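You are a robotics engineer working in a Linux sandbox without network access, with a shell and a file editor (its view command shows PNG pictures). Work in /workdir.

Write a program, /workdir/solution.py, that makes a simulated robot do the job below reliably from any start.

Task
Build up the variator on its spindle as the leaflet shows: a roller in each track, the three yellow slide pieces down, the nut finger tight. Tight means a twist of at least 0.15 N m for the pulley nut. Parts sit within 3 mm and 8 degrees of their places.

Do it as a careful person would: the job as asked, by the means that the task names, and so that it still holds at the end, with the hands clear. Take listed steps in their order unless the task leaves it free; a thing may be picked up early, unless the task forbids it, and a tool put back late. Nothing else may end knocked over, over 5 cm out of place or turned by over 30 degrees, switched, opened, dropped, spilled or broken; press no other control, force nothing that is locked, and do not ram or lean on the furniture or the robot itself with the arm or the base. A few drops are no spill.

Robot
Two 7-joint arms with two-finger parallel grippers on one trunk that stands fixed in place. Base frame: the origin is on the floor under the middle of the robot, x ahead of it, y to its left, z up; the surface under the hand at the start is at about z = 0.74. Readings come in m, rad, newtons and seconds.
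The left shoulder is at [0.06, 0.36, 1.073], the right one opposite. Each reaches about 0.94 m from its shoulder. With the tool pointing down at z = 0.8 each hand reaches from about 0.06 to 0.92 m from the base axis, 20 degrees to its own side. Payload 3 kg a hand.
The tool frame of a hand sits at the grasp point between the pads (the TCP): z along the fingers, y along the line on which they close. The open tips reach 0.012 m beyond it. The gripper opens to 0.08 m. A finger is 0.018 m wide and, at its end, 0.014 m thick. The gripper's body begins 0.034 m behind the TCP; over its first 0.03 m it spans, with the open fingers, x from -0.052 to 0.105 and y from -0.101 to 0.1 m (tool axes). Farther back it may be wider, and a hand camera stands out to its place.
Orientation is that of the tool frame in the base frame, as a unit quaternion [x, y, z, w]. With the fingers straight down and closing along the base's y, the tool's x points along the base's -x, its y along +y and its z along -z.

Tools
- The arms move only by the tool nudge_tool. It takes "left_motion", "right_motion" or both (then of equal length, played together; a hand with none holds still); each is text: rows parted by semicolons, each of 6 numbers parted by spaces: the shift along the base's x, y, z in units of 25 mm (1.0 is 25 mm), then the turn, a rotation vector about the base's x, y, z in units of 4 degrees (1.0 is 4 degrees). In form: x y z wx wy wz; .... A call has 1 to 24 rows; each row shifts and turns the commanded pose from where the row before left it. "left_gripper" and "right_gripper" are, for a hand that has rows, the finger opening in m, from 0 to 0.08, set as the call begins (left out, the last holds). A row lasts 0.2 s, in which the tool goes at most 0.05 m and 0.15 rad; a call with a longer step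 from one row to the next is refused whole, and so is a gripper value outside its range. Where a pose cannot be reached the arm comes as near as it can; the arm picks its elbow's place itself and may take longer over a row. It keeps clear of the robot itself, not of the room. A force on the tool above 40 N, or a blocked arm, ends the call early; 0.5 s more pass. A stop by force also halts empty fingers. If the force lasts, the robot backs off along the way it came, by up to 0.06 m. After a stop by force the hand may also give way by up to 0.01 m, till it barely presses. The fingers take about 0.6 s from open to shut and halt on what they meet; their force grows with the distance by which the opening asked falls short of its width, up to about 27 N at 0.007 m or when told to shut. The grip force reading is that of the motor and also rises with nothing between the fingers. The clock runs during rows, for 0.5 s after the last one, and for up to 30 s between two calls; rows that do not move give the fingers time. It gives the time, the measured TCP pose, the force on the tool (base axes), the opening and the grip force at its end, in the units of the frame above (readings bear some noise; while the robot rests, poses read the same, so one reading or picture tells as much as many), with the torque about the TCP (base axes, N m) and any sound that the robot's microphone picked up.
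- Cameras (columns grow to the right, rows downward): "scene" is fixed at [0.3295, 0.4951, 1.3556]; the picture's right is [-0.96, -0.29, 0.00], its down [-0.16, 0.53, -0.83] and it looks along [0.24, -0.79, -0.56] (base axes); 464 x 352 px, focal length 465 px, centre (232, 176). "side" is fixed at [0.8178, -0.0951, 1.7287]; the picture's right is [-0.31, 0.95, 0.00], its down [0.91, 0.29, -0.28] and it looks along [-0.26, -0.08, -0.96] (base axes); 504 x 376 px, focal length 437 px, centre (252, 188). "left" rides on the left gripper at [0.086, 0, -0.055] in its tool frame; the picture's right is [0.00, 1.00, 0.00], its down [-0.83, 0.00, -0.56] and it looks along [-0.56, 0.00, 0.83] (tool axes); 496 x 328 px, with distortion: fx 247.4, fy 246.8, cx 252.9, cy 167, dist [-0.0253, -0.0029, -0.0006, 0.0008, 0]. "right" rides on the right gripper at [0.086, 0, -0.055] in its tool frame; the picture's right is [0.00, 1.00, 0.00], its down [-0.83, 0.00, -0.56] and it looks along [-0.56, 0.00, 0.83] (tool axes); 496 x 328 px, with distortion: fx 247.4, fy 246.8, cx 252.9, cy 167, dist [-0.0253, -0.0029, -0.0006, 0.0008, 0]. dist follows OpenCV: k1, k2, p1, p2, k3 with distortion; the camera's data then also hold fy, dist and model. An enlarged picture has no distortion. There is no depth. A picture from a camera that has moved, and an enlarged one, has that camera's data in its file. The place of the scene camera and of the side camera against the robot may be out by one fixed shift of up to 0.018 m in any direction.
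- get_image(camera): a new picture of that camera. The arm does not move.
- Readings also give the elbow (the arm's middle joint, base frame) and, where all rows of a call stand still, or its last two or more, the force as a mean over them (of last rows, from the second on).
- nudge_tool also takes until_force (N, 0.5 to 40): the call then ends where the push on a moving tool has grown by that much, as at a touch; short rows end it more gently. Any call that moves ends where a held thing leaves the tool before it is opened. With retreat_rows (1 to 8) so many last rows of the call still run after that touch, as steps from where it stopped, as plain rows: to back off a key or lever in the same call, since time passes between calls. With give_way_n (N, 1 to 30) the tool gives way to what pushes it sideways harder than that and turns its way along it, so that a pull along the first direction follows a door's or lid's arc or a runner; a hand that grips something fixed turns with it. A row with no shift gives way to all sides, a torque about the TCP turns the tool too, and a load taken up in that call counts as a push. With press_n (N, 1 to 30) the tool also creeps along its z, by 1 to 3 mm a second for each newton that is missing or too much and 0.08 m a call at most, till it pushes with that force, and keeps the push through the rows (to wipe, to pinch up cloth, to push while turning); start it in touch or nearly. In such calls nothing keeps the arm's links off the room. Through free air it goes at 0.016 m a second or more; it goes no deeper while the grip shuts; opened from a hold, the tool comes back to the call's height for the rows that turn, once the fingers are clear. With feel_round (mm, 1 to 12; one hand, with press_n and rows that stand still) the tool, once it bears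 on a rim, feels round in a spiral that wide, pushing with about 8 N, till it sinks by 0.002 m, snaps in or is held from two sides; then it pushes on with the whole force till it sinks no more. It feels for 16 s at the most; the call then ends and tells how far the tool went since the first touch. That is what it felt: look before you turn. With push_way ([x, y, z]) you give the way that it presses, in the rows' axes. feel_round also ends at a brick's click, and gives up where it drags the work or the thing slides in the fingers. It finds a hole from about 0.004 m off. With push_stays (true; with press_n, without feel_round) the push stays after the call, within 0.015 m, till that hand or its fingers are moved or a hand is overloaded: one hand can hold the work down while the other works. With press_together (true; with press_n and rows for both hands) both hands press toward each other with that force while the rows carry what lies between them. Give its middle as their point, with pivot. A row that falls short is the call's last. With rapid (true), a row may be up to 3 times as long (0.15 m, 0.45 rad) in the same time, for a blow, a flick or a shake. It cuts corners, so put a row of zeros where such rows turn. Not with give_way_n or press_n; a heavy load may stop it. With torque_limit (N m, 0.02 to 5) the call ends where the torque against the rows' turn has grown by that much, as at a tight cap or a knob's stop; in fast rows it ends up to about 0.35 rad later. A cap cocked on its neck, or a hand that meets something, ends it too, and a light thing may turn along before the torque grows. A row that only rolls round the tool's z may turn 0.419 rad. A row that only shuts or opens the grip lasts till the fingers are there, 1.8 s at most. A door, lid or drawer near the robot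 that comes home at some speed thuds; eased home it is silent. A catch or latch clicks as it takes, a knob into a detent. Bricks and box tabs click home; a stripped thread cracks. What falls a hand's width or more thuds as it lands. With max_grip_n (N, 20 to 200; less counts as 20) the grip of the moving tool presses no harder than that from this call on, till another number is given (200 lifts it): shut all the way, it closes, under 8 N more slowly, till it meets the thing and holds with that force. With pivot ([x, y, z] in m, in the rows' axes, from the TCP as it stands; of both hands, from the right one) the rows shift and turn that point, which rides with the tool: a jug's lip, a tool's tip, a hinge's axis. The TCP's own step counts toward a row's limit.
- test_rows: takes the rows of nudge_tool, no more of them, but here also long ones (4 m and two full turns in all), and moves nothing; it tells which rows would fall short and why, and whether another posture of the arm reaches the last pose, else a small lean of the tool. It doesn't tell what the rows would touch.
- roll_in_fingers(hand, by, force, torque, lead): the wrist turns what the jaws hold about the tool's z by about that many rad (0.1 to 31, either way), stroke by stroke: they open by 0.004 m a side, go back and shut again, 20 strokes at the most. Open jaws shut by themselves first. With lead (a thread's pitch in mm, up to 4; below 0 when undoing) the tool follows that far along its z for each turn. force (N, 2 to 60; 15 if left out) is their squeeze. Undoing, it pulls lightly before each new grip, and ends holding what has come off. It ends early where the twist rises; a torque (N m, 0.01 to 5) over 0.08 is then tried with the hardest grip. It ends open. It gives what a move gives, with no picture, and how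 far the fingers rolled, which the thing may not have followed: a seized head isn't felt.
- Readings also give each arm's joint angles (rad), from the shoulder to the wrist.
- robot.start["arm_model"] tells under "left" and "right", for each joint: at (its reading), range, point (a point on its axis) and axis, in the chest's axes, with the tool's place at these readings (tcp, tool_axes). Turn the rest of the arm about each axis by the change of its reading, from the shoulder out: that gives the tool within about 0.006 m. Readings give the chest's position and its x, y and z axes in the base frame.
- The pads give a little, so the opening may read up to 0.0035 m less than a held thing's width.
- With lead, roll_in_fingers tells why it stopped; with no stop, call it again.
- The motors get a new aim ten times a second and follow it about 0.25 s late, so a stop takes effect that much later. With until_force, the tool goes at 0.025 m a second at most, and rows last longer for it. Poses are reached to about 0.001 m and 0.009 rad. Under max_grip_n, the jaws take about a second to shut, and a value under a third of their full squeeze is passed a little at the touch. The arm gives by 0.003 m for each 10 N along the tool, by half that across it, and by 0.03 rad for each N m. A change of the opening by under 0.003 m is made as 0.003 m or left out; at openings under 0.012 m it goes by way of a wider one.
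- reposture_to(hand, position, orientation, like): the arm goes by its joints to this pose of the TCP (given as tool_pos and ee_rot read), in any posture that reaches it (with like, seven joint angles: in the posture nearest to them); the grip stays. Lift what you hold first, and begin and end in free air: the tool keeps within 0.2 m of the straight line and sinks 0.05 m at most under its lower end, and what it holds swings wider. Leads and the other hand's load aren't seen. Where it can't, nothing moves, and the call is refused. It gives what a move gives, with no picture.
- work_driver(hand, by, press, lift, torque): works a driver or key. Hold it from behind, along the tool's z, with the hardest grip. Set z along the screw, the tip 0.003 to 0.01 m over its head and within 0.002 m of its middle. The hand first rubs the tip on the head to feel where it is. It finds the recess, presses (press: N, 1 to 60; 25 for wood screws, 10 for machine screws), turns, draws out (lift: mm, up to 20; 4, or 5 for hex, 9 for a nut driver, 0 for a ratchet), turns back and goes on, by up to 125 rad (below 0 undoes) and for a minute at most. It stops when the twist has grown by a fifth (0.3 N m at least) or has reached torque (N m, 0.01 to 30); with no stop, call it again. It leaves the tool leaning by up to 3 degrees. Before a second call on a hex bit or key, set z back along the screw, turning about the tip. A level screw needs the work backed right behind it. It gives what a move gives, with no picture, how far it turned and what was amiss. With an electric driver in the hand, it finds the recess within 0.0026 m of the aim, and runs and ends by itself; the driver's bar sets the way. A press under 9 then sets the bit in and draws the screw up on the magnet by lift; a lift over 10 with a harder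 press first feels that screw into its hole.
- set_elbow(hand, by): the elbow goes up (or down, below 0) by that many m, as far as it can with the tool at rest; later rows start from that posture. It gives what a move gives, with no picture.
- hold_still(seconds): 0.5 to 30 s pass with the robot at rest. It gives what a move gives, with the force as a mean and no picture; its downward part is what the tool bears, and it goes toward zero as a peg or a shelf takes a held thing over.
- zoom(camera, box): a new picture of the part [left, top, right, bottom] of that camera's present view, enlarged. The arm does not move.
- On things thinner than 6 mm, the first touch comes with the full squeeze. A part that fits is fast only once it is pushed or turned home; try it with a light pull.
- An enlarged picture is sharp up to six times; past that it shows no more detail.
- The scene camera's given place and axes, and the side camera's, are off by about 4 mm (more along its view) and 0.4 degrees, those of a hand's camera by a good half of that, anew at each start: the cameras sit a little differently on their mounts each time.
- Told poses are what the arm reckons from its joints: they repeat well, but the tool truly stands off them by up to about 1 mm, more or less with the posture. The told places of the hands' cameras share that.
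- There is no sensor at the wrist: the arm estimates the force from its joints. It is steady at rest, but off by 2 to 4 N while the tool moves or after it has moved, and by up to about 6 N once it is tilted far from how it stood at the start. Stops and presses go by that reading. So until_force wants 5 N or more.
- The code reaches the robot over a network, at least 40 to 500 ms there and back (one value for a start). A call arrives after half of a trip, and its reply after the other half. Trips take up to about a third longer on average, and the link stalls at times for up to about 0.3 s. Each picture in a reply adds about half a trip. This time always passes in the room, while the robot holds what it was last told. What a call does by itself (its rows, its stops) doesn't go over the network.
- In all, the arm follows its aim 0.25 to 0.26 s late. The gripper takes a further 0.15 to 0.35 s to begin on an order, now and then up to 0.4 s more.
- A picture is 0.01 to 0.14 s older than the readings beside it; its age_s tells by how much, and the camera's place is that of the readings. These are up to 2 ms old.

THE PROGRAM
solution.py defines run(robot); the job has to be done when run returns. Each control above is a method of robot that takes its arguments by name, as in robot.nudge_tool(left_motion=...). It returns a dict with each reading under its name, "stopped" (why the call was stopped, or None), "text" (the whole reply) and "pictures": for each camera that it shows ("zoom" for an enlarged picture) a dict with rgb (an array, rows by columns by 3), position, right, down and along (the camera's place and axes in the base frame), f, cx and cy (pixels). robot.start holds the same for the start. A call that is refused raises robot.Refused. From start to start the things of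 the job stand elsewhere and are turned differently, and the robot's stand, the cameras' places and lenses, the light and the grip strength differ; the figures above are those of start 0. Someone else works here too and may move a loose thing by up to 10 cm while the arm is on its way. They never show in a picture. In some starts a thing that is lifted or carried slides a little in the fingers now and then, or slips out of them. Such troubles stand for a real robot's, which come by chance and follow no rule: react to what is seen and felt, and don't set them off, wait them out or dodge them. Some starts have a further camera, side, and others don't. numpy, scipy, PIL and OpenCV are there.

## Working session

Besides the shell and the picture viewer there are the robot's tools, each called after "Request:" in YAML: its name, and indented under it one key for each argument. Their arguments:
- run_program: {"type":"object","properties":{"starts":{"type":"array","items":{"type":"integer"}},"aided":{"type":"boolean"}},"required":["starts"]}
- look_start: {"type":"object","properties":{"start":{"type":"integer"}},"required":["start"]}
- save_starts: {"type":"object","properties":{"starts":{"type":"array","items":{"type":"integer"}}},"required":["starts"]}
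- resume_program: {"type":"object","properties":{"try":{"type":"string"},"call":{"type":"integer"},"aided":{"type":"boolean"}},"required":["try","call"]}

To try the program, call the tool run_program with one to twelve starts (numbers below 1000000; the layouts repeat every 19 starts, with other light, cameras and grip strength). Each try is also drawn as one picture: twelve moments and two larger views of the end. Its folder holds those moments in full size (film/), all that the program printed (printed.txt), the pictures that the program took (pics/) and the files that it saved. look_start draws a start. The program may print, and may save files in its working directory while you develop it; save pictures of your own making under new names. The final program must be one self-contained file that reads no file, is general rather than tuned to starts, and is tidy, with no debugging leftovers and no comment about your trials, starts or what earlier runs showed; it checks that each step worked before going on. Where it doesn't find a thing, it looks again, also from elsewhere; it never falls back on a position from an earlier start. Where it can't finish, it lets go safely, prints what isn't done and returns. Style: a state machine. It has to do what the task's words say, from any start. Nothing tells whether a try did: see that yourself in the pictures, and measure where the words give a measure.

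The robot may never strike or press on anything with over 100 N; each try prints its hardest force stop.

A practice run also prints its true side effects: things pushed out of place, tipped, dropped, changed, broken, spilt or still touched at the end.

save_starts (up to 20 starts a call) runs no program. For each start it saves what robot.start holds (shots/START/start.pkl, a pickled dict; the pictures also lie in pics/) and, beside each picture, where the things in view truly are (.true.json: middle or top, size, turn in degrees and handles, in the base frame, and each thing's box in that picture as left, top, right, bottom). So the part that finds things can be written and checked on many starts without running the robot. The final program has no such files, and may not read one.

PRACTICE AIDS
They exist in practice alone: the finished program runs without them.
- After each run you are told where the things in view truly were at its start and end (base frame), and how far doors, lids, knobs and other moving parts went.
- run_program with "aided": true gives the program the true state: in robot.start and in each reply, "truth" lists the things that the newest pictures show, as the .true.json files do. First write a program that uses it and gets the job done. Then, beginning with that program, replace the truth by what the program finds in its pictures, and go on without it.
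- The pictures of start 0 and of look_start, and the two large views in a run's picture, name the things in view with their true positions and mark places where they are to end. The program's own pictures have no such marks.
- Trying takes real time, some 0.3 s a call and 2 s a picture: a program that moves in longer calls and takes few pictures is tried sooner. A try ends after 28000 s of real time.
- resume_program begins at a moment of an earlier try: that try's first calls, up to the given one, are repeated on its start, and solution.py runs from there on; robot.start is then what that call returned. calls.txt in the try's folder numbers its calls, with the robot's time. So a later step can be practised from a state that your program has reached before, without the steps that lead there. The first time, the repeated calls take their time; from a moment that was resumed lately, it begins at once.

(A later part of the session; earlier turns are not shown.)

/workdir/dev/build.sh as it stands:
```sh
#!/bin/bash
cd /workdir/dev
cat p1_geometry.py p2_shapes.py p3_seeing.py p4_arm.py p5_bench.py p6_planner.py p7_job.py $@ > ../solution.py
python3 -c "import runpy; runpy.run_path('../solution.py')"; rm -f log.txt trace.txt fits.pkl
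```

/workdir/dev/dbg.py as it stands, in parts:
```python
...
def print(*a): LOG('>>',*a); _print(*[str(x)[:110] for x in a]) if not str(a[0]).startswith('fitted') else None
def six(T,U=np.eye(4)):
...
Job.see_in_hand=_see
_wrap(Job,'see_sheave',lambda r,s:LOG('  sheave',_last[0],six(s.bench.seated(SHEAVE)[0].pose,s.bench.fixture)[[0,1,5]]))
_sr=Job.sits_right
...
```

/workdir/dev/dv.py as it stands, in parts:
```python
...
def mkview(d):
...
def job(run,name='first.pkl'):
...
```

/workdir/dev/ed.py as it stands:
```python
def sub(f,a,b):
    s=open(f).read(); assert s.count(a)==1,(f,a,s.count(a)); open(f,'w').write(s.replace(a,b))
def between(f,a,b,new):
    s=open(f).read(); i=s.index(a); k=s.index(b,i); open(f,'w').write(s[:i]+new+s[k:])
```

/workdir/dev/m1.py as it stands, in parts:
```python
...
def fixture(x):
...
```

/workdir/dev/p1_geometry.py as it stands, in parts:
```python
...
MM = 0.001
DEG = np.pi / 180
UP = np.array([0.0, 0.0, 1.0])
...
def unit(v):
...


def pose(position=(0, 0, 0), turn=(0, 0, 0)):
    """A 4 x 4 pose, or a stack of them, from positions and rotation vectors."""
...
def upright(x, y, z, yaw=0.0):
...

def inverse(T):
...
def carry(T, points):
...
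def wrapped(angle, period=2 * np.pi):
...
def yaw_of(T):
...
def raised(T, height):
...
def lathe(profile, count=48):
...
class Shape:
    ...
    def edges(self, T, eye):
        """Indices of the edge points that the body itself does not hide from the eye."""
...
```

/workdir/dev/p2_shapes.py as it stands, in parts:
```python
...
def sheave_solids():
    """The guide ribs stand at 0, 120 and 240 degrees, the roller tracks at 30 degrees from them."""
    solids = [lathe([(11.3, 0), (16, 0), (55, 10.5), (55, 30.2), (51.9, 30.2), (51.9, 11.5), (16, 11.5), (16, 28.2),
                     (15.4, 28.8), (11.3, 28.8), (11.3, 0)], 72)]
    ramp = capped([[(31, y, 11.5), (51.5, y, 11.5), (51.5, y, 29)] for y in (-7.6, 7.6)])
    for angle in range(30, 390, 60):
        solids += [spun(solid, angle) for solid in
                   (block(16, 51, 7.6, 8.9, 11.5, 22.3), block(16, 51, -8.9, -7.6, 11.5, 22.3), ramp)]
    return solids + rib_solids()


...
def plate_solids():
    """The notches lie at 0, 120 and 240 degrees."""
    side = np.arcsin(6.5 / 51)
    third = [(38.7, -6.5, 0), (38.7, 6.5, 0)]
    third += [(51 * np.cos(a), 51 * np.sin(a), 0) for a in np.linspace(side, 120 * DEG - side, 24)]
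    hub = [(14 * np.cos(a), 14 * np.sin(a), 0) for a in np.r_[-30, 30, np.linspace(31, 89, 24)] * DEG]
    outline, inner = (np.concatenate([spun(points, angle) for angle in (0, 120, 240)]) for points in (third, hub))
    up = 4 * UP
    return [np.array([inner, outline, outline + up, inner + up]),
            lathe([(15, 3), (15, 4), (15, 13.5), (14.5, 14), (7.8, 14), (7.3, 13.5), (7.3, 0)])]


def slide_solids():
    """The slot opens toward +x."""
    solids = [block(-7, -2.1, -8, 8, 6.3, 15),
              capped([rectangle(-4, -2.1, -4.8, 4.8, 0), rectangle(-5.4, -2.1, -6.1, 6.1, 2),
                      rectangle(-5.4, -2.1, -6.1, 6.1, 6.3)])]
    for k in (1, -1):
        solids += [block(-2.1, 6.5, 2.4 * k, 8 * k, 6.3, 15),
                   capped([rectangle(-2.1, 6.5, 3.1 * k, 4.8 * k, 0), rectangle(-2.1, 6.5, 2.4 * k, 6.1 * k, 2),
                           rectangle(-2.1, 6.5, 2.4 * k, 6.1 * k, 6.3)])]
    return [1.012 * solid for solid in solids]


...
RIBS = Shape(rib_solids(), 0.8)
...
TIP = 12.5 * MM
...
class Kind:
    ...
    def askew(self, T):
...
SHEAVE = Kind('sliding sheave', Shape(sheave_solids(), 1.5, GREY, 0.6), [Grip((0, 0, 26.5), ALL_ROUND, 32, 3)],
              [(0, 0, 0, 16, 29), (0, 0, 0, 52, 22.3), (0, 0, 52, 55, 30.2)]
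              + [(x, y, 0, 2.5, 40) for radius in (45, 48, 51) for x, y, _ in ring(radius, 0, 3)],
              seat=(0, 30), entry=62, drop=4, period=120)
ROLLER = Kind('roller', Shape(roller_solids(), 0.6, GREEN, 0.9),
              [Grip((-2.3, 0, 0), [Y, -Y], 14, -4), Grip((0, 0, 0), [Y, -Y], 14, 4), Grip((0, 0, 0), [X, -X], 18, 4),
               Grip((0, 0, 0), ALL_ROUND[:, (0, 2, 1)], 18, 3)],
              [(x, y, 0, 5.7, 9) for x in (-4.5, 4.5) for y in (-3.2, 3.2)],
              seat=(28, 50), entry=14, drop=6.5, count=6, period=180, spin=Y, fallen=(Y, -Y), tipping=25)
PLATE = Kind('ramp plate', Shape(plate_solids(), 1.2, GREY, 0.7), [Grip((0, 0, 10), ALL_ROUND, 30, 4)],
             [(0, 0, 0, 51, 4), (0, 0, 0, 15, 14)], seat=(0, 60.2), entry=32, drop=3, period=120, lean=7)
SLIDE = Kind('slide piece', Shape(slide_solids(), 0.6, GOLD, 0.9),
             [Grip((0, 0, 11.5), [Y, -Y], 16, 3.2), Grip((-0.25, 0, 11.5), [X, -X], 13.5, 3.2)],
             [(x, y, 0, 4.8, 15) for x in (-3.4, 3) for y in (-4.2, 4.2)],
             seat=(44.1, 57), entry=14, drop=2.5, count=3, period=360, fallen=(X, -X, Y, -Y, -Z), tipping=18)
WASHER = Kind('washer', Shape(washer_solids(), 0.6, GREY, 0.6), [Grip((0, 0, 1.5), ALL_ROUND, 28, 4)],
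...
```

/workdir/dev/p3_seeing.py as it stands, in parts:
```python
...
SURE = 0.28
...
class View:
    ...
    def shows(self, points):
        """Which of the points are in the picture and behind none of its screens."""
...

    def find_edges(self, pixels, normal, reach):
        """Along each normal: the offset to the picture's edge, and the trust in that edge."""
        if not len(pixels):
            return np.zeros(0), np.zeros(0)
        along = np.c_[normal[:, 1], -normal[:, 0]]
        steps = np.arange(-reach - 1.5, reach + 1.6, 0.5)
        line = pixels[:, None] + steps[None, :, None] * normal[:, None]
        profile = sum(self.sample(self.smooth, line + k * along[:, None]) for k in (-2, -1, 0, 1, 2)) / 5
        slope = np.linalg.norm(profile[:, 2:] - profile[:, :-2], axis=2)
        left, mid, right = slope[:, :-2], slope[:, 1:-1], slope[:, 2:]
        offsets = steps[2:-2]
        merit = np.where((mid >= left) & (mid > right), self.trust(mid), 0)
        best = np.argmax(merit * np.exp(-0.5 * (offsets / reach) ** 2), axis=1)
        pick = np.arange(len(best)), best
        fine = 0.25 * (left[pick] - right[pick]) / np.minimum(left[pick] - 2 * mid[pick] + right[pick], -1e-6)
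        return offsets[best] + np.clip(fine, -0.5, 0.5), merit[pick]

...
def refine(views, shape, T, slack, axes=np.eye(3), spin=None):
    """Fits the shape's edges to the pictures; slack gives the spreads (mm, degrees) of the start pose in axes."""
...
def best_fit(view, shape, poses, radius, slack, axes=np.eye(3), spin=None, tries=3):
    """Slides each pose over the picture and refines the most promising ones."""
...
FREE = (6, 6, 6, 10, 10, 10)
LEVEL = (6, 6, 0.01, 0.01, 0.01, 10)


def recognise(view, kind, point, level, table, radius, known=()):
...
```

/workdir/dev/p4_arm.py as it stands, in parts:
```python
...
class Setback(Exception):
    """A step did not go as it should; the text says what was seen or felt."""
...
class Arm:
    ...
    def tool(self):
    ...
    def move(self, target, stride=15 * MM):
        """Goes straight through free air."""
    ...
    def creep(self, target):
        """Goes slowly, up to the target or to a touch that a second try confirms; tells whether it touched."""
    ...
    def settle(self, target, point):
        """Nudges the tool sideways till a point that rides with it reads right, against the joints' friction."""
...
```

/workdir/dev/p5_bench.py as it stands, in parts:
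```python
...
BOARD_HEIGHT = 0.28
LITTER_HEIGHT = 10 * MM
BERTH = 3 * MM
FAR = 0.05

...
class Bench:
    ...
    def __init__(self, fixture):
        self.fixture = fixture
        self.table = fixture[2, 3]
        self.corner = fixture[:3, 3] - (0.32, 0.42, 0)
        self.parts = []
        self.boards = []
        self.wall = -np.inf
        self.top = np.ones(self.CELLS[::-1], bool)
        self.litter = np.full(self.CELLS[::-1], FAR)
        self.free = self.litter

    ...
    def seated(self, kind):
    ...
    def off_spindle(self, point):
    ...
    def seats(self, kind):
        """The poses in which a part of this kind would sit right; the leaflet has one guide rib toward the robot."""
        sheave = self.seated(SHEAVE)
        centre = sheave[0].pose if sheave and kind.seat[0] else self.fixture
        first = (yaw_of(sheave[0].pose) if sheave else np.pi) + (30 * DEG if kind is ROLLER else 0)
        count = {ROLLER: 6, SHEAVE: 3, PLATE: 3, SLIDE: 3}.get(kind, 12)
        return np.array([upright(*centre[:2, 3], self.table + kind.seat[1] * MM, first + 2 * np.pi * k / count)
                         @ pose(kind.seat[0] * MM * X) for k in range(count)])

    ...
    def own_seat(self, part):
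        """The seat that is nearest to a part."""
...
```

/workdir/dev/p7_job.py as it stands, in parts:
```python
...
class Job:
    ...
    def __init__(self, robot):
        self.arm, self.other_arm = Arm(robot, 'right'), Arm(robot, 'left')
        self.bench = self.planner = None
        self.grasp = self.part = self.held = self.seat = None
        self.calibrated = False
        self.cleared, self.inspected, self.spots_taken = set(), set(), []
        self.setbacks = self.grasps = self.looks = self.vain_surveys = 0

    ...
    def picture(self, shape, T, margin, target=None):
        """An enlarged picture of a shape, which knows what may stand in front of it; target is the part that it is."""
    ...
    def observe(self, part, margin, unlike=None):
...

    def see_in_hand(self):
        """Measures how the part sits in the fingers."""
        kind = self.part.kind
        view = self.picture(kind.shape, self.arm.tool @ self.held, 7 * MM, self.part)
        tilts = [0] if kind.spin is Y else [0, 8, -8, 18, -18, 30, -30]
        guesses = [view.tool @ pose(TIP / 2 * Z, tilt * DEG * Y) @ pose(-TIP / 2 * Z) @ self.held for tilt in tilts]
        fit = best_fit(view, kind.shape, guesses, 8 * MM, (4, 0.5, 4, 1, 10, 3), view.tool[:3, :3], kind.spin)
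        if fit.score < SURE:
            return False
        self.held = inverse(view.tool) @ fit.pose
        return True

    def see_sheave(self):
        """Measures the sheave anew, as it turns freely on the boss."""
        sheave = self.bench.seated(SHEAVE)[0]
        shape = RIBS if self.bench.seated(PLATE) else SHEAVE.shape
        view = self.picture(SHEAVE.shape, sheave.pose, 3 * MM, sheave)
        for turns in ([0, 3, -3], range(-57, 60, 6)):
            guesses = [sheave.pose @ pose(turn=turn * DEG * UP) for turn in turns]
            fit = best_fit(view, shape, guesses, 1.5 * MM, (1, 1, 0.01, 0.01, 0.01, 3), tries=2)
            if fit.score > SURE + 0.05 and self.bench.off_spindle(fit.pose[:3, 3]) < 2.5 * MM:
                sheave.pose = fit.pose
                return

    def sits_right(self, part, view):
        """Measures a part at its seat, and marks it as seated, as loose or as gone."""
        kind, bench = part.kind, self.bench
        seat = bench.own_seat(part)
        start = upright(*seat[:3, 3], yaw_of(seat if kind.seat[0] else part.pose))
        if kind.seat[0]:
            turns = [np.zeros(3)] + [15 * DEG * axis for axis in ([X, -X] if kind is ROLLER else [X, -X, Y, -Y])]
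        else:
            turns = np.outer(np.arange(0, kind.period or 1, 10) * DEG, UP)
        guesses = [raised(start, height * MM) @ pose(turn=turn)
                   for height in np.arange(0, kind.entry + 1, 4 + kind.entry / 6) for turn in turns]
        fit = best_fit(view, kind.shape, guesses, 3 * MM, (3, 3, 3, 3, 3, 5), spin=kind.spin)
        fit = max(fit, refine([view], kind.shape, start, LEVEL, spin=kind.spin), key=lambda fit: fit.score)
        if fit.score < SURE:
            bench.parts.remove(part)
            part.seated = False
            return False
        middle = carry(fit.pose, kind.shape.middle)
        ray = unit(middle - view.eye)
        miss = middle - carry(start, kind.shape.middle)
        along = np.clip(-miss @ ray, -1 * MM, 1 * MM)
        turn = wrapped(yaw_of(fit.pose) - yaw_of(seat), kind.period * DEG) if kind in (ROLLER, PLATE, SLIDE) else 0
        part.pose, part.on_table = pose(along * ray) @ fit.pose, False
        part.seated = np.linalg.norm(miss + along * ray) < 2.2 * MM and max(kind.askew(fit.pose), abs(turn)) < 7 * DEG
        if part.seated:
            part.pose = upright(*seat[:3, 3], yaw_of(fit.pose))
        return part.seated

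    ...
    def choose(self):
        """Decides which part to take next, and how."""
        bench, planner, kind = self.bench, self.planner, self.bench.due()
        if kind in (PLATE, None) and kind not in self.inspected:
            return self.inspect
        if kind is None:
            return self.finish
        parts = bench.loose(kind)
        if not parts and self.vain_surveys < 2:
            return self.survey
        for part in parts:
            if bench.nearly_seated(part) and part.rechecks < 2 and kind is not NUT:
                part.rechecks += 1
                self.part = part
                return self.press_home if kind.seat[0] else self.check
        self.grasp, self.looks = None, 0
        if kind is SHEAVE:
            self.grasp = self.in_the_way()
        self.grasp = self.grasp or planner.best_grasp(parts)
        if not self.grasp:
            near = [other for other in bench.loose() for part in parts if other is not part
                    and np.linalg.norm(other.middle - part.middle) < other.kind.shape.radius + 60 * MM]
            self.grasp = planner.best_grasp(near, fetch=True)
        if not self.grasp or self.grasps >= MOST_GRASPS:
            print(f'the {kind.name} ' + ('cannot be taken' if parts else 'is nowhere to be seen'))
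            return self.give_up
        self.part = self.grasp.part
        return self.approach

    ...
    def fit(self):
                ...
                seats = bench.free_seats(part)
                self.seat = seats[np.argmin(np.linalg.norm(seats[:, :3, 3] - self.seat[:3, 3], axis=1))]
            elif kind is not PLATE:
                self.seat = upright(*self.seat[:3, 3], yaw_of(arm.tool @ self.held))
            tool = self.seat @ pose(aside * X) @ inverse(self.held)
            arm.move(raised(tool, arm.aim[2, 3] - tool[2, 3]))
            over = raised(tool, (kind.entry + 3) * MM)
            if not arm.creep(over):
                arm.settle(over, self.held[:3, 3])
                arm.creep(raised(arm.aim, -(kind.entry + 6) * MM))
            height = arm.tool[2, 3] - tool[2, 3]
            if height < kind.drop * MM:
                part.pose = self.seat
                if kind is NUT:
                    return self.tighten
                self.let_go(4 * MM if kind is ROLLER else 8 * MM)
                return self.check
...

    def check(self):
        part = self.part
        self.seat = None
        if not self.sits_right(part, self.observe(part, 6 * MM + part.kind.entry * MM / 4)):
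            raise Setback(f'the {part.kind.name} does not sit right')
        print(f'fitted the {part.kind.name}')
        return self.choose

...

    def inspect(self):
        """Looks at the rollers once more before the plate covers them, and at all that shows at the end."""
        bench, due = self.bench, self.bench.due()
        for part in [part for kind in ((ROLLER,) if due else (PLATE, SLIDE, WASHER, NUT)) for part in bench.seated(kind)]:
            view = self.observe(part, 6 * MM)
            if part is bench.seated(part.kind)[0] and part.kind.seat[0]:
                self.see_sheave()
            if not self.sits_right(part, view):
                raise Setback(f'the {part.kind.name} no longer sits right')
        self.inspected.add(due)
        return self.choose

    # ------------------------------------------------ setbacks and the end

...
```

```bash
cd /workdir/dev; cat > /tmp/e.py <<'E'
import sys; sys.path.insert(0,'.')
from ed import *
f='p2_shapes.py'
sub(f,"    return [1.012 * solid for solid in solids]","    return solids")
sub(f,"    up = 4 * UP\n","    up = 3 * UP\n")
sub(f,"lathe([(15, 3), (15, 4), (15, 13.5)","lathe([(15, 2), (15, 3), (15, 13.5)")
sub(f,"[(0, 0, 0, 51, 4), (0, 0, 0, 15, 14)]","[(0, 0, 0, 51, 3), (0, 0, 0, 15, 14)]")
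sub(f,"seat=(44.1, 57)","seat=(44.9, 57)")
sub(f,"[Y, -Y], 14, -4)","[Y, -Y], 14, -3.5)")
f='p5_bench.py'
sub(f,"LITTER_HEIGHT = 10 * MM\n","LITTER_HEIGHT = 10 * MM\nMAT_HEIGHT = 0.7 * MM\n")
sub(f,"""        self.table = fixture[2, 3]
        self.corner = fixture[:3, 3] - (0.32, 0.42, 0)""","""        self.table = fixture[2, 3] + MAT_HEIGHT
        self.corner = np.r_[fixture[:2, 3] - (0.32, 0.42), self.table]""")
sub(f,"self.table + kind.seat[1] * MM, first","self.fixture[2, 3] + kind.seat[1] * MM, first")
f='p3_seeing.py'
sub(f,'''    def find_edges(self''','''    def share_in_sight(self, shape, T):
        return np.mean(self.shows(carry(T, shape.points[shape.edges(T, self.eye)])))

    def drawn_toward(self, shape, T, expected, most):
        """T moved along the line of sight, on which one picture says little, toward the pose that was expected."""
        middle = carry(T, shape.middle)
        ray = unit(middle - self.eye)
        return pose(ray * np.clip((carry(expected, shape.middle) - middle) @ ray, -most, most)) @ T

    def find_edges(self''')
f='p7_job.py'
between(f,"    def see_in_hand(self):","    def sits_right(",'''    def see_in_hand(self):
        """Measures how the part sits in the fingers, unless something hides it; tells whether it may be there."""
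        kind = self.part.kind
        view = self.picture(kind.shape, self.arm.tool @ self.held, 7 * MM, self.part)
        expected = view.tool @ self.held
        if view.share_in_sight(kind.shape, expected) < 0.4:
            return True
        tilts = [0] if kind.spin is Y else [0, 8, -8, 18, -18, 30, -30]
        guesses = [view.tool @ pose(TIP / 2 * Z, tilt * DEG * Y) @ pose(-TIP / 2 * Z) @ self.held for tilt in tilts]
        fit = best_fit(view, kind.shape, guesses, 8 * MM, (4, 0.5, 4, 1, 10, 3), view.tool[:3, :3], kind.spin)
        if fit.score > SURE:
            self.held = inverse(view.tool) @ view.drawn_toward(kind.shape, fit.pose, expected, 2 * MM)
        return fit.score > SURE

    def see_sheave(self):
        """Measures the sheave anew, as it turns freely on the boss, and the plate while no slide piece ties it."""
        bench = self.bench
        sheave, plates = bench.seated(SHEAVE)[0], bench.seated(PLATE)
        view = self.picture(SHEAVE.shape, sheave.pose, 3 * MM, sheave)
        for turns in ([0, 3, -3], range(-57, 60, 6)):
            guesses = [sheave.pose @ pose(turn=turn * DEG * UP) for turn in turns]
            if plates:
                centre = refine([view], SHEAVE.shape, sheave.pose, (1, 1, 0.01, 0.01, 0.01, 0.01)).pose
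                fits = [refine([view], RIBS, upright(*centre[:3, 3], yaw_of(T)), TURNING) for T in guesses]
                fit = max(fits, key=lambda fit: fit.score)
            else:
                fit = best_fit(view, SHEAVE.shape, guesses, 1.5 * MM, (1, 1, 0.01, 0.01, 0.01, 3), tries=2)
            if fit.score > SURE + 0.05 and bench.off_spindle(fit.pose[:3, 3]) < 2.5 * MM:
                for part in bench.seated(ROLLER) + bench.seated(SLIDE) + plates + [sheave]:
                    part.pose = fit.pose @ inverse(sheave.pose) @ part.pose
                break
        if plates and not bench.seated(SLIDE):
            view.screens = [screen for screen in view.screens if screen[0] is not PLATE.shape] + [(RIBS, sheave.pose)]
            guesses = [bench.own_seat(plates[0]) @ pose(turn=turn * DEG * UP) for turn in (0, 2, -2, 4, -4)]
            plates[0].pose = best_fit(view, PLATE.shape, guesses, 1 * MM, (1, 1, 0.01, 0.01, 0.01, 3), tries=5).pose

''')
between(f,"        middle = carry(fit.pose, kind.shape.middle)\n        ray","        if part.seated:\n",'''        part.pose = view.drawn_toward(kind.shape, fit.pose, start, (3 if kind is SLIDE else 1) * MM)
        part.on_table = False
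        miss = np.linalg.norm(part.middle - carry(start, kind.shape.middle))
        turn = wrapped(yaw_of(fit.pose) - yaw_of(seat), kind.period * DEG) if kind in (ROLLER, PLATE, SLIDE) else 0
        part.seated = miss < 2.2 * MM and max(kind.askew(fit.pose), abs(turn)) < 7 * DEG
''')
sub('p3_seeing.py',"LEVEL = (6, 6, 0.01, 0.01, 0.01, 10)\n","LEVEL = (6, 6, 0.01, 0.01, 0.01, 10)\nTURNING = (0.01, 0.01, 0.01, 0.01, 0.01, 3)\n")
E
python3 /tmp/e.py; grep -n "own_seat" -A3 p5_bench.py | head -8
```

```text
197:    def own_seat(self, part):
198-        """The seat that is nearest to a part."""
199-        seats = self.seats(part.kind)
200-        return seats[np.argmin(np.linalg.norm(seats[:, :3, 3] - part.pose[:3, 3], axis=1))]
--
203:        miss = part.middle - carry(self.own_seat(part), part.kind.shape.middle)
204-        return np.linalg.norm(miss[:2]) < 6 * MM and abs(miss[2]) < 14 * MM and part.kind.askew(part.pose) < 25 * DEG
205-
```

```bash
cd /workdir/dev; cat > /tmp/e.py <<'E'
import sys; sys.path.insert(0,'.')
from ed import *
f='p7_job.py'
sub(f,"""                arm.settle(over, self.held[:3, 3])
                arm.creep(raised(arm.aim, -(kind.entry + 6) * MM))
""","""                arm.settle(over, self.held[:3, 3])
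                if kind is SLIDE:
                    self.turn_to_notch(tool)
                arm.creep(raised(arm.aim, tool[2, 3] - 3 * MM - arm.aim[2, 3]))
""")
sub(f,'''    def check(self):
        part = self.part
        self.seat = None
        if not self.sits_right(part, self.observe(part, 6 * MM + part.kind.entry * MM / 4)):
''','''    def turn_to_notch(self, tool):
        """Where a rib stands off the middle of the plate's notch, turns the sheave by the slide piece on that rib."""
        arm, sheave, plate = self.arm, self.bench.seated(SHEAVE)[0], self.bench.seated(PLATE)[0]
        off = wrapped(yaw_of(plate.pose) - yaw_of(sheave.pose), PLATE.period * DEG)
        if abs(off) > 1.5 * DEG and not arm.creep(raised(arm.aim, tool[2, 3] + 8.5 * MM - arm.aim[2, 3])):
            turn = sheave.pose @ pose(turn=off * UP) @ inverse(sheave.pose)
            arm.move(turn @ arm.aim, 1.5 * MM)
            sheave.pose, self.seat = turn @ sheave.pose, turn @ self.seat

    def check(self):
        part = self.part
        self.seat = None
        view = self.observe(part, 6 * MM + part.kind.entry * MM / 4)
        if part.kind is ROLLER:
            self.see_sheave()
        if not self.sits_right(part, view):
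''')
between(f,"    def inspect(self):","    # ------------------------------------------------ setbacks",'''    def inspect(self):
        """Looks at the rollers once more before the plate covers them."""
        self.see_sheave()
        for part in self.bench.seated(ROLLER):
            if not self.sits_right(part, self.observe(part, 6 * MM)):
                raise Setback('a roller no longer sits right')
        self.inspected = True
        return self.choose

''')
sub(f,"""        if kind in (PLATE, None) and kind not in self.inspected:""","""        if kind is PLATE and not self.inspected:""")
sub(f,"""        self.calibrated = False
        self.cleared, self.inspected, self.spots_taken = set(), set(), []""","""        self.calibrated = self.inspected = False
        self.cleared, self.spots_taken = set(), []""")
E
python3 /tmp/e.py; cat > /tmp/e.py <<'E'
import sys; sys.path.insert(0,'.')
from ed import *
sub('dbg.py',"six(s.bench.seated(SHEAVE)[0].pose,s.bench.fixture)[[0,1,5]]))","six(s.bench.seated(SHEAVE)[0].pose,s.bench.fixture)[[0,1,5]],[round(wrapped(yaw_of(p.pose)-yaw_of(s.bench.seated(SHEAVE)[0].pose),120*DEG)/DEG,1) for p in s.bench.seated(PLATE)]))")
E
python3 /tmp/e.py; ./build.sh dbg.py; cat > o12.py <<'E'
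from dv import *
for run in ('026_start0','026_start1','025_start1'):
  j=job(run,'end.pkl'); n=0; last=0
  for t,name,T,score,ok,d in fits(run):
    if name.startswith('sliding') and any(s[0]=='PLATE' for s in d['screens']) and t!=last and (t<950 or n%6==0) and (run[2]=='6' or n%6==0):
        last=t; v=mkview(d); b=j.bench; ns=sum(s[0]=='SLIDE' for s in d['screens'])
        sh=b.seated(SHEAVE)[0]; sh.pose=upright(*b.fixture[:2,3],b.fixture[2,3]+.030,yaw_of(T))
        b.parts=[p for p in b.parts if p.kind is not SLIDE]
        j.picture=lambda *a:v
        j.see_sheave(); print(run,t,ns,six(T,b.fixture)[[0,1,5]],six(sh.pose,b.fixture)[[0,1,5]],round(wrapped(yaw_of(b.seated(PLATE)[0].pose)-yaw_of(sh.pose),120*DEG)/DEG,1))
    n+=name.startswith('sliding')
    if n>80: break
E
python3 o12.py
```

```text
026_start0 441.3 1 [ 1.2 -0.1 61.1] [ 0.7 -0.1 61.1] -0.4
026_start0 466.1 2 [ 0.9  0.2 61.2] [ 0.7  0.2 61.2] -0.3
026_start0 501.1 3 [-0.3  0.9 61.3] [ 0.3  0.  61.2] -0.4
026_start0 885.1 3 [-0.2  3.9 62. ] [ 0.2  0.2 61.2] -1.5
026_start0 911.8 3 [ 2.9  0.6 61.3] [ 0.4  0.  60.8] -0.5
026_start0 944.1 3 [-0.3  4.7 64.3] [ 0.2  0.3 60.8] -0.9
026_start1 504.4 1 [   1.1   -0.2 -178.3] [   1.    -0.1 -178.3] 0.2
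026_start1 512.9 1 [   0.7   -0.3 -178.3] [   0.6   -0.3 -178.3] 1.2
026_start1 523.0 1 [   0.5   -0.4 -177.5] [   0.4   -0.3 -177.6] 0.9
026_start1 577.5 2 [   0.1    0.1 -177.5] [   0.1   -0.1 -177.7] -0.2
026_start1 631.5 3 [   0.3    4.1 -177.3] [   0.     0.  -177.3] -0.2
026_start1 903.7 3 [   0.5   -0.4 -177.6] [   0.    -0.4 -178.6] -1.3
026_start1 926.9 3 [  -0.7    0.9 -177.6] [   0.    -0.3 -177.6] -0.4
025_start1 532.2 1 [  -0.2   -0.1 -179.6] [  -0.2   -0.  -179.6] 2.9
025_start1 636.5 1 [  -0.5    0.1 -176.5] [  -0.6    0.2 -176.5] 3.8
025_start1 739.2 1 [  -0.5   -0.1 -172.5] [  -0.7   -0.1 -172.4] 3.6
025_start1 851.7 1 [  -0.6    0.  -169. ] [  -0.7    0.1 -169.1] 3.7
025_start1 961.0 1 [  -0.5   -0.2 -166.9] [  -0.8   -0.3 -166.8] 4.3
025_start1 1072.8 1 [  -1.    -0.1 -164.5] [  -0.6   -0.2 -165. ] 4.2
025_start1 1179.0 1 [  -0.4   -0.1 -160.4] [  -0.5   -0.1 -160.4] 3.4
025_start1 1290.1 1 [  -0.3   -0.1 -158.2] [  -0.5   -0.  -158.2] 4.5
025_start1 1410.3 1 [  -0.5    0.  -155.6] [  -0.6    0.1 -155.7] 4.4
025_start1 1528.5 1 [  -0.5    0.3 -153.5] [  -0.6    0.3 -153.6] 4.6
025_start1 1649.1 1 [  -0.3    0.3 -152. ] [  -0.4    0.3 -152.1] 4.2
```

Request:
run_program:
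  starts: [2,3,4,5,6,7]

```text
start 2: the program ran to its end; ended at 472 s after 280 calls; force stops 0; side effects: none; picture: runs/027_start2/film.png
truly, at the start (base frame, m): pulley boss middle [0.536, -0.338, 0.755], turned 43.0 degrees; sliding sheave middle [0.642, -0.411, 0.76], turned 102.0 degrees; roller weight middle [0.364, -0.213, 0.749], turned 152.0 degrees; roller weight middle [0.657, -0.172, 0.749], turned -58.0 degrees; roller weight middle [0.365, -0.28, 0.749], turned -120.0 degrees; roller weight middle [0.422, -0.186, 0.749], turned -159.0 degrees; roller weight middle [0.403, -0.271, 0.749], turned 157.0 degrees; roller weight middle [0.409, -0.23, 0.749], turned 129.0 degrees; ramp plate middle [0.383, -0.451, 0.754], turned -118.0 degrees; slide piece middle [0.439, -0.092, 0.748], turned -114.0 degrees; slide piece middle [0.658, -0.098, 0.748], turned -63.0 degrees; slide piece middle [0.337, -0.087, 0.748], turned 161.0 degrees; pulley washer middle [0.688, -0.276, 0.741], turned -85.0 degrees; pulley nut middle [0.51, -0.424, 0.747], turned 31.0 degrees; steel plate middle [0.515, 0.067, 0.751], turned -90.0 degrees; steel plate middle [0.39, 0.067, 0.751], turned -90.0 degrees
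truly, at the end (base frame, m): pulley boss middle [0.533, -0.235, 0.785], turned 90.0 degrees; sliding sheave middle [0.533, -0.235, 0.79], turned 154.0 degrees; roller weight middle [0.559, -0.247, 0.79], turned 154.0 degrees; roller weight middle [0.56, -0.175, 0.749], turned -170.0 degrees; roller weight middle [0.531, -0.207, 0.79], turned -86.0 degrees; roller weight middle [0.557, -0.219, 0.79], turned -146.0 degrees; roller weight middle [0.51, -0.251, 0.79], turned 34.0 degrees; roller weight middle [0.536, -0.263, 0.79], turned 94.0 degrees; ramp plate middle [0.383, -0.451, 0.754], turned -118.0 degrees; slide piece middle [0.439, -0.092, 0.748], turned -114.0 degrees; slide piece middle [0.658, -0.098, 0.748], turned -63.0 degrees; slide piece middle [0.337, -0.087, 0.748], turned 161.0 degrees; pulley washer middle [0.688, -0.276, 0.741], turned -85.0 degrees; pulley nut middle [0.51, -0.424, 0.747], turned 31.0 degrees; friction plate middle [0.391, 0.293, 0.752], turned -90.0 degrees; leaflet middle [0.834, -0.189, 0.873], turned -88.0 degrees
fit: the roller sits 2.2 mm and 0 degrees off in the fingers
set the roller aside
take: the roller is not between the fingers
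the roller cannot be taken
not fitted: roller, ramp plate, slide piece, washer, nut

start 3: the program ran to its end; ended at 659 s after 532 calls; force stops 0; side effects: none; picture: runs/027_start3/film.png
truly, at the start (base frame, m): pulley boss middle [0.594, -0.47, 0.755], turned -22.0 degrees; sliding sheave middle [0.709, -0.395, 0.76], turned 160.0 degrees; roller weight middle [0.471, -0.07, 0.749], turned 136.0 degrees; roller weight middle [0.496, -0.233, 0.749], turned -82.0 degrees; roller weight middle [0.524, -0.175, 0.749], turned 137.0 degrees; roller weight middle [0.804, -0.021, 0.749], turned 101.0 degrees; roller weight middle [0.453, -0.236, 0.749], turned -49.0 degrees; roller weight middle [0.563, -0.145, 0.749], turned 97.0 degrees; ramp plate middle [0.564, -0.327, 0.754], turned -85.0 degrees; slide piece middle [0.53, -0.235, 0.748], turned -131.0 degrees; slide piece middle [0.794, -0.162, 0.748], turned -89.0 degrees; slide piece middle [0.478, -0.129, 0.748], turned -121.0 degrees; pulley washer middle [0.741, -0.197, 0.741], turned -57.0 degrees; pulley nut middle [0.539, -0.084, 0.747], turned 173.0 degrees; steel plate middle [0.49, 0.067, 0.751], turned -90.0 degrees; steel plate middle [0.615, 0.067, 0.751], turned -90.0 degrees
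truly, at the end (base frame, m): pulley boss middle [0.633, -0.234, 0.785], turned 30.0 degrees; sliding sheave middle [0.633, -0.235, 0.79], turned -94.0 degrees; roller weight middle [0.611, -0.267, 0.792], turned -132.0 degrees; roller weight middle [0.658, -0.222, 0.79], turned -154.0 degrees; roller weight middle [0.657, -0.25, 0.79], turned 146.0 degrees; roller weight middle [0.61, -0.22, 0.79], turned 146.0 degrees; roller weight middle [0.631, -0.263, 0.79], turned -94.0 degrees; roller weight middle [0.635, -0.206, 0.79], turned 86.0 degrees; ramp plate middle [0.624, -0.384, 0.747], turned -92.0 degrees; slide piece middle [0.53, -0.235, 0.748], turned -131.0 degrees; slide piece middle [0.794, -0.162, 0.748], turned -89.0 degrees; slide piece middle [0.478, -0.129, 0.748], turned -121.0 degrees; pulley washer middle [0.741, -0.197, 0.741], turned -57.0 degrees; pulley nut middle [0.539, -0.084, 0.747], turned 173.0 degrees; leaflet middle [0.948, -0.274, 0.873], turned -92.0 degrees; steel plate middle [0.615, 0.067, 0.751], turned -90.0 degrees
take: the part left the fingers
take: the part left the fingers
fit: the part left the fingers
take: the part left the fingers
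take: the part left the fingers
fit: the part left the fingers
set the roller aside
set the roller aside
set the ramp plate aside
the roller cannot be taken
not fitted: roller, ramp plate, slide piece, washer, nut

start 4: the program ran to its end; ended at 599 s after 367 calls; force stops 0; side effects: none; picture: runs/027_start4/film.png
truly, at the start (base frame, m): pulley boss middle [0.398, -0.084, 0.755], turned -124.0 degrees; sliding sheave middle [0.539, -0.445, 0.76], turned 90.0 degrees; roller weight middle [0.609, -0.238, 0.749], turned 148.0 degrees; roller weight middle [0.443, -0.242, 0.749], turned -39.0 degrees; roller weight middle [0.699, -0.335, 0.749], turned 165.0 degrees; roller weight middle [0.349, -0.309, 0.749], turned 30.0 degrees; roller weight middle [0.344, -0.355, 0.749], turned 175.0 degrees; roller weight middle [0.413, -0.205, 0.749], turned 172.0 degrees; ramp plate middle [0.38, -0.503, 0.753], turned -86.0 degrees; slide piece middle [0.376, -0.247, 0.748], turned 142.0 degrees; slide piece middle [0.686, -0.25, 0.748], turned 50.0 degrees; slide piece middle [0.524, -0.197, 0.748], turned 10.0 degrees; pulley washer middle [0.63, -0.407, 0.741], turned -111.0 degrees; pulley nut middle [0.629, -0.316, 0.747], turned 115.0 degrees; steel plate middle [0.515, 0.017, 0.751], turned -90.0 degrees; steel plate middle [0.64, 0.017, 0.751], turned -90.0 degrees
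truly, at the end (base frame, m): pulley boss middle [0.533, -0.285, 0.785], turned -112.0 degrees; sliding sheave middle [0.533, -0.285, 0.79], turned 151.0 degrees; roller weight middle [0.509, -0.299, 0.79], turned -149.0 degrees; roller weight middle [0.533, -0.256, 0.79], turned -89.0 degrees; roller weight middle [0.558, -0.298, 0.79], turned 150.0 degrees; roller weight middle [0.468, -0.294, 0.747], turned -69.0 degrees; roller weight middle [0.534, -0.312, 0.79], turned 91.0 degrees; roller weight middle [0.509, -0.271, 0.79], turned 151.0 degrees; ramp plate middle [0.38, -0.503, 0.753], turned -86.0 degrees; slide piece middle [0.376, -0.247, 0.748], turned 142.0 degrees; slide piece middle [0.686, -0.25, 0.748], turned 50.0 degrees; slide piece middle [0.524, -0.197, 0.748], turned 10.0 degrees; pulley washer middle [0.63, -0.407, 0.741], turned -111.0 degrees; pulley nut middle [0.629, -0.316, 0.747], turned 115.0 degrees; steel plate middle [0.515, 0.017, 0.751], turned -90.0 degrees; leaflet middle [0.851, -0.347, 0.873], turned -82.0 degrees
set the roller aside
set the roller aside
take: the sliding sheave is not between the fingers
fit: the roller sits 2.3 mm and 0 degrees off in the fingers
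set the roller aside
fit: the part left the fingers
the roller cannot be taken
not fitted: roller, ramp plate, slide piece, washer, nut

start 5: the program ran to its end; ended at 578 s after 376 calls; force stops 0; side effects: none; picture: runs/027_start5/film.png
truly, at the start (base frame, m): pulley boss middle [0.516, -0.055, 0.755], turned 163.0 degrees; sliding sheave middle [0.65, -0.43, 0.76], turned -14.0 degrees; roller weight middle [0.561, 0.03, 0.749], turned 122.0 degrees; roller weight middle [0.703, -0.302, 0.749], turned -23.0 degrees; roller weight middle [0.751, -0.089, 0.749], turned -7.0 degrees; roller weight middle [0.696, -0.117, 0.749], turned -151.0 degrees; roller weight middle [0.554, -0.069, 0.749], turned 101.0 degrees; roller weight middle [0.776, -0.126, 0.749], turned -55.0 degrees; ramp plate middle [0.494, -0.211, 0.747], turned -157.0 degrees; slide piece middle [0.785, -0.292, 0.748], turned 24.0 degrees; slide piece middle [0.644, -0.086, 0.748], turned -169.0 degrees; slide piece middle [0.428, -0.112, 0.748], turned -154.0 degrees; pulley washer middle [0.764, -0.193, 0.741], turned -107.0 degrees; pulley nut middle [0.741, -0.257, 0.747], turned -118.0 degrees; steel plate middle [0.615, 0.117, 0.751], turned -90.0 degrees; clutch bolt middle [0.628, 0.223, 0.755], turned -90.0 degrees
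truly, at the end (base frame, m): pulley boss middle [0.633, -0.185, 0.785], turned -177.0 degrees; sliding sheave middle [0.633, -0.184, 0.79], turned 25.0 degrees; roller weight middle [0.635, -0.156, 0.79], turned 86.0 degrees; roller weight middle [0.656, -0.201, 0.79], turned -35.0 degrees; roller weight middle [0.659, -0.173, 0.79], turned 25.0 degrees; roller weight middle [0.696, -0.117, 0.749], turned -151.0 degrees; roller weight middle [0.554, -0.069, 0.749], turned 101.0 degrees; roller weight middle [0.776, -0.126, 0.749], turned -55.0 degrees; ramp plate middle [0.494, -0.211, 0.747], turned -157.0 degrees; slide piece middle [0.785, -0.292, 0.748], turned 24.0 degrees; slide piece middle [0.644, -0.086, 0.748], turned -169.0 degrees; slide piece middle [0.428, -0.112, 0.748], turned -154.0 degrees; pulley washer middle [0.764, -0.193, 0.741], turned -107.0 degrees; pulley nut middle [0.741, -0.257, 0.747], turned -118.0 degrees; leaflet middle [0.932, -0.115, 0.873], turned -87.0 degrees; steel plate middle [0.615, 0.117, 0.751], turned -90.0 degrees
the roller stopped 7.2 mm above its seat
fit: the roller sits 3.5 mm and 2 degrees off in the fingers
set the roller aside
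the roller stopped 6.7 mm above its seat
fit: the roller sits 3.4 mm and 1 degrees off in the fingers
set the roller aside
the roller stopped 7.8 mm above its seat
the roller stopped 7.3 mm above its seat
the roller stopped 7.8 mm above its seat
fit: the roller does not go down
set the roller aside
the roller stopped 6.6 mm above its seat
fit: the roller sits 2.8 mm and 2 degrees off in the fingers
set the roller aside
the roller stopped 6.6 mm above its seat
fit: the roller sits 2.8 mm and 1 degrees off in the fingers
set the roller aside
the roller stopped 7.3 mm above its seat
fit: the roller sits 3.6 mm and 1 degrees off in the fingers
set the roller aside
the roller stopped 6.8 mm above its seat
fit: the roller sits 3.0 mm and 0 degrees off in the fingers
not fitted: roller, ramp plate, slide piece, washer, nut

start 6: the program ran to its end; ended at 1024 s after 554 calls; force stops 0; side effects: none; picture: runs/027_start6/film.png
truly, at the start (base frame, m): pulley boss middle [0.333, -0.259, 0.755], turned -48.0 degrees; sliding sheave middle [0.588, -0.535, 0.76], turned -16.0 degrees; roller weight middle [0.319, -0.145, 0.749], turned -176.0 degrees; roller weight middle [0.601, -0.188, 0.749], turned 29.0 degrees; roller weight middle [0.309, -0.195, 0.749], turned 103.0 degrees; roller weight middle [0.523, -0.204, 0.749], turned -77.0 degrees; roller weight middle [0.683, -0.31, 0.749], turned 96.0 degrees; roller weight middle [0.323, -0.35, 0.749], turned -139.0 degrees; ramp plate middle [0.334, -0.535, 0.747], turned 115.0 degrees; slide piece middle [0.477, -0.48, 0.748], turned -171.0 degrees; slide piece middle [0.474, -0.381, 0.748], turned 54.0 degrees; slide piece middle [0.558, -0.217, 0.748], turned 120.0 degrees; pulley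 washer middle [0.629, -0.313, 0.741], turned -112.0 degrees; pulley nut middle [0.573, -0.334, 0.747], turned 141.0 degrees; steel plate middle [0.465, 0.017, 0.751], turned -90.0 degrees; steel plate middle [0.59, 0.017, 0.751], turned -90.0 degrees
truly, at the end (base frame, m): pulley boss middle [0.483, -0.284, 0.785], turned -91.0 degrees; sliding sheave middle [0.483, -0.284, 0.79], turned 29.0 degrees; roller weight middle [0.459, -0.27, 0.79], turned 149.0 degrees; roller weight middle [0.508, -0.271, 0.79], turned 29.0 degrees; roller weight middle [0.458, -0.299, 0.79], turned 29.0 degrees; roller weight middle [0.482, -0.313, 0.79], turned -91.0 degrees; roller weight middle [0.483, -0.256, 0.79], turned -93.0 degrees; roller weight middle [0.507, -0.299, 0.79], turned 149.0 degrees; ramp plate middle [0.483, -0.285, 0.807], turned 148.0 degrees; slide piece middle [0.439, -0.283, 0.804], turned 179.0 degrees; slide piece middle [0.506, -0.247, 0.804], turned 59.0 degrees; slide piece middle [0.504, -0.323, 0.804], turned -61.0 degrees; pulley washer middle [0.483, -0.285, 0.815], turned -41.0 degrees; pulley nut middle [0.483, -0.285, 0.823], turned -167.0 degrees; steel plate middle [0.465, 0.017, 0.751], turned -90.0 degrees; clutch bolt middle [0.428, 0.123, 0.755], turned -90.0 degrees
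take: the boss is not between the fingers
set the boss aside
set the roller aside
take: the hand met something above the ramp plate
take: stopped in row 3 (right hand): the arm was blocked; the commanded pose is now the measured one
set_aside: the ramp plate met something above the table
set the ramp plate aside
take: the part left the fingers
set the slide piece aside
fit: the washer sits 4.2 mm and 6 degrees off in the fingers
set the washer aside
tightened the nut
the variator is built up and the nut is tight

start 7: the program ran to its end; ended at 785 s after 448 calls; force stops 0; side effects: none; picture: runs/027_start7/film.png
truly, at the start (base frame, m): pulley boss middle [0.41, -0.23, 0.755], turned -143.0 degrees; sliding sheave middle [0.661, -0.434, 0.76], turned 134.0 degrees; roller weight middle [0.709, -0.187, 0.749], turned -87.0 degrees; roller weight middle [0.584, -0.122, 0.749], turned 71.0 degrees; roller weight middle [0.563, -0.201, 0.749], turned -31.0 degrees; roller weight middle [0.481, -0.175, 0.749], turned -109.0 degrees; roller weight middle [0.473, -0.12, 0.749], turned 83.0 degrees; roller weight middle [0.702, -0.113, 0.749], turned 110.0 degrees; ramp plate middle [0.474, -0.481, 0.756], turned -177.0 degrees; slide piece middle [0.667, -0.212, 0.748], turned 126.0 degrees; slide piece middle [0.665, -0.278, 0.748], turned 10.0 degrees; slide piece middle [0.473, -0.249, 0.748], turned -2.0 degrees; pulley washer middle [0.703, -0.256, 0.748], turned -91.0 degrees; pulley nut middle [0.397, -0.166, 0.747], turned -76.0 degrees; steel plate middle [0.565, 0.017, 0.751], turned -90.0 degrees; steel plate middle [0.44, 0.017, 0.751], turned -90.0 degrees
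truly, at the end (base frame, m): pulley boss middle [0.583, -0.285, 0.785], turned -101.0 degrees; sliding sheave middle [0.583, -0.285, 0.79], turned 149.0 degrees; roller weight middle [0.584, -0.257, 0.79], turned -91.0 degrees; roller weight middle [0.607, -0.271, 0.79], turned 29.0 degrees; roller weight middle [0.583, -0.313, 0.79], turned 88.0 degrees; roller weight middle [0.608, -0.299, 0.79], turned 149.0 degrees; roller weight middle [0.558, -0.298, 0.79], turned 29.0 degrees; roller weight middle [0.559, -0.27, 0.79], turned 149.0 degrees; ramp plate middle [0.583, -0.285, 0.807], turned -91.0 degrees; slide piece middle [0.606, -0.247, 0.804], turned 59.0 degrees; slide piece middle [0.539, -0.284, 0.804], turned 179.0 degrees; slide piece middle [0.604, -0.323, 0.804], turned -61.0 degrees; pulley washer middle [0.583, -0.285, 0.815], turned -29.0 degrees; pulley nut middle [0.583, -0.285, 0.823], turned -105.0 degrees; friction plate middle [0.441, 0.243, 0.752], turned -90.0 degrees; leaflet middle [0.892, -0.275, 0.873], turned -88.0 degrees
set the washer aside
the roller stopped 6.6 mm above its seat
the roller stopped 6.8 mm above its seat
the roller stopped 6.7 mm above its seat
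fit: the roller does not go down
set the roller aside
set the slide piece aside
tightened the nut
the variator is built up and the nut is tight
```

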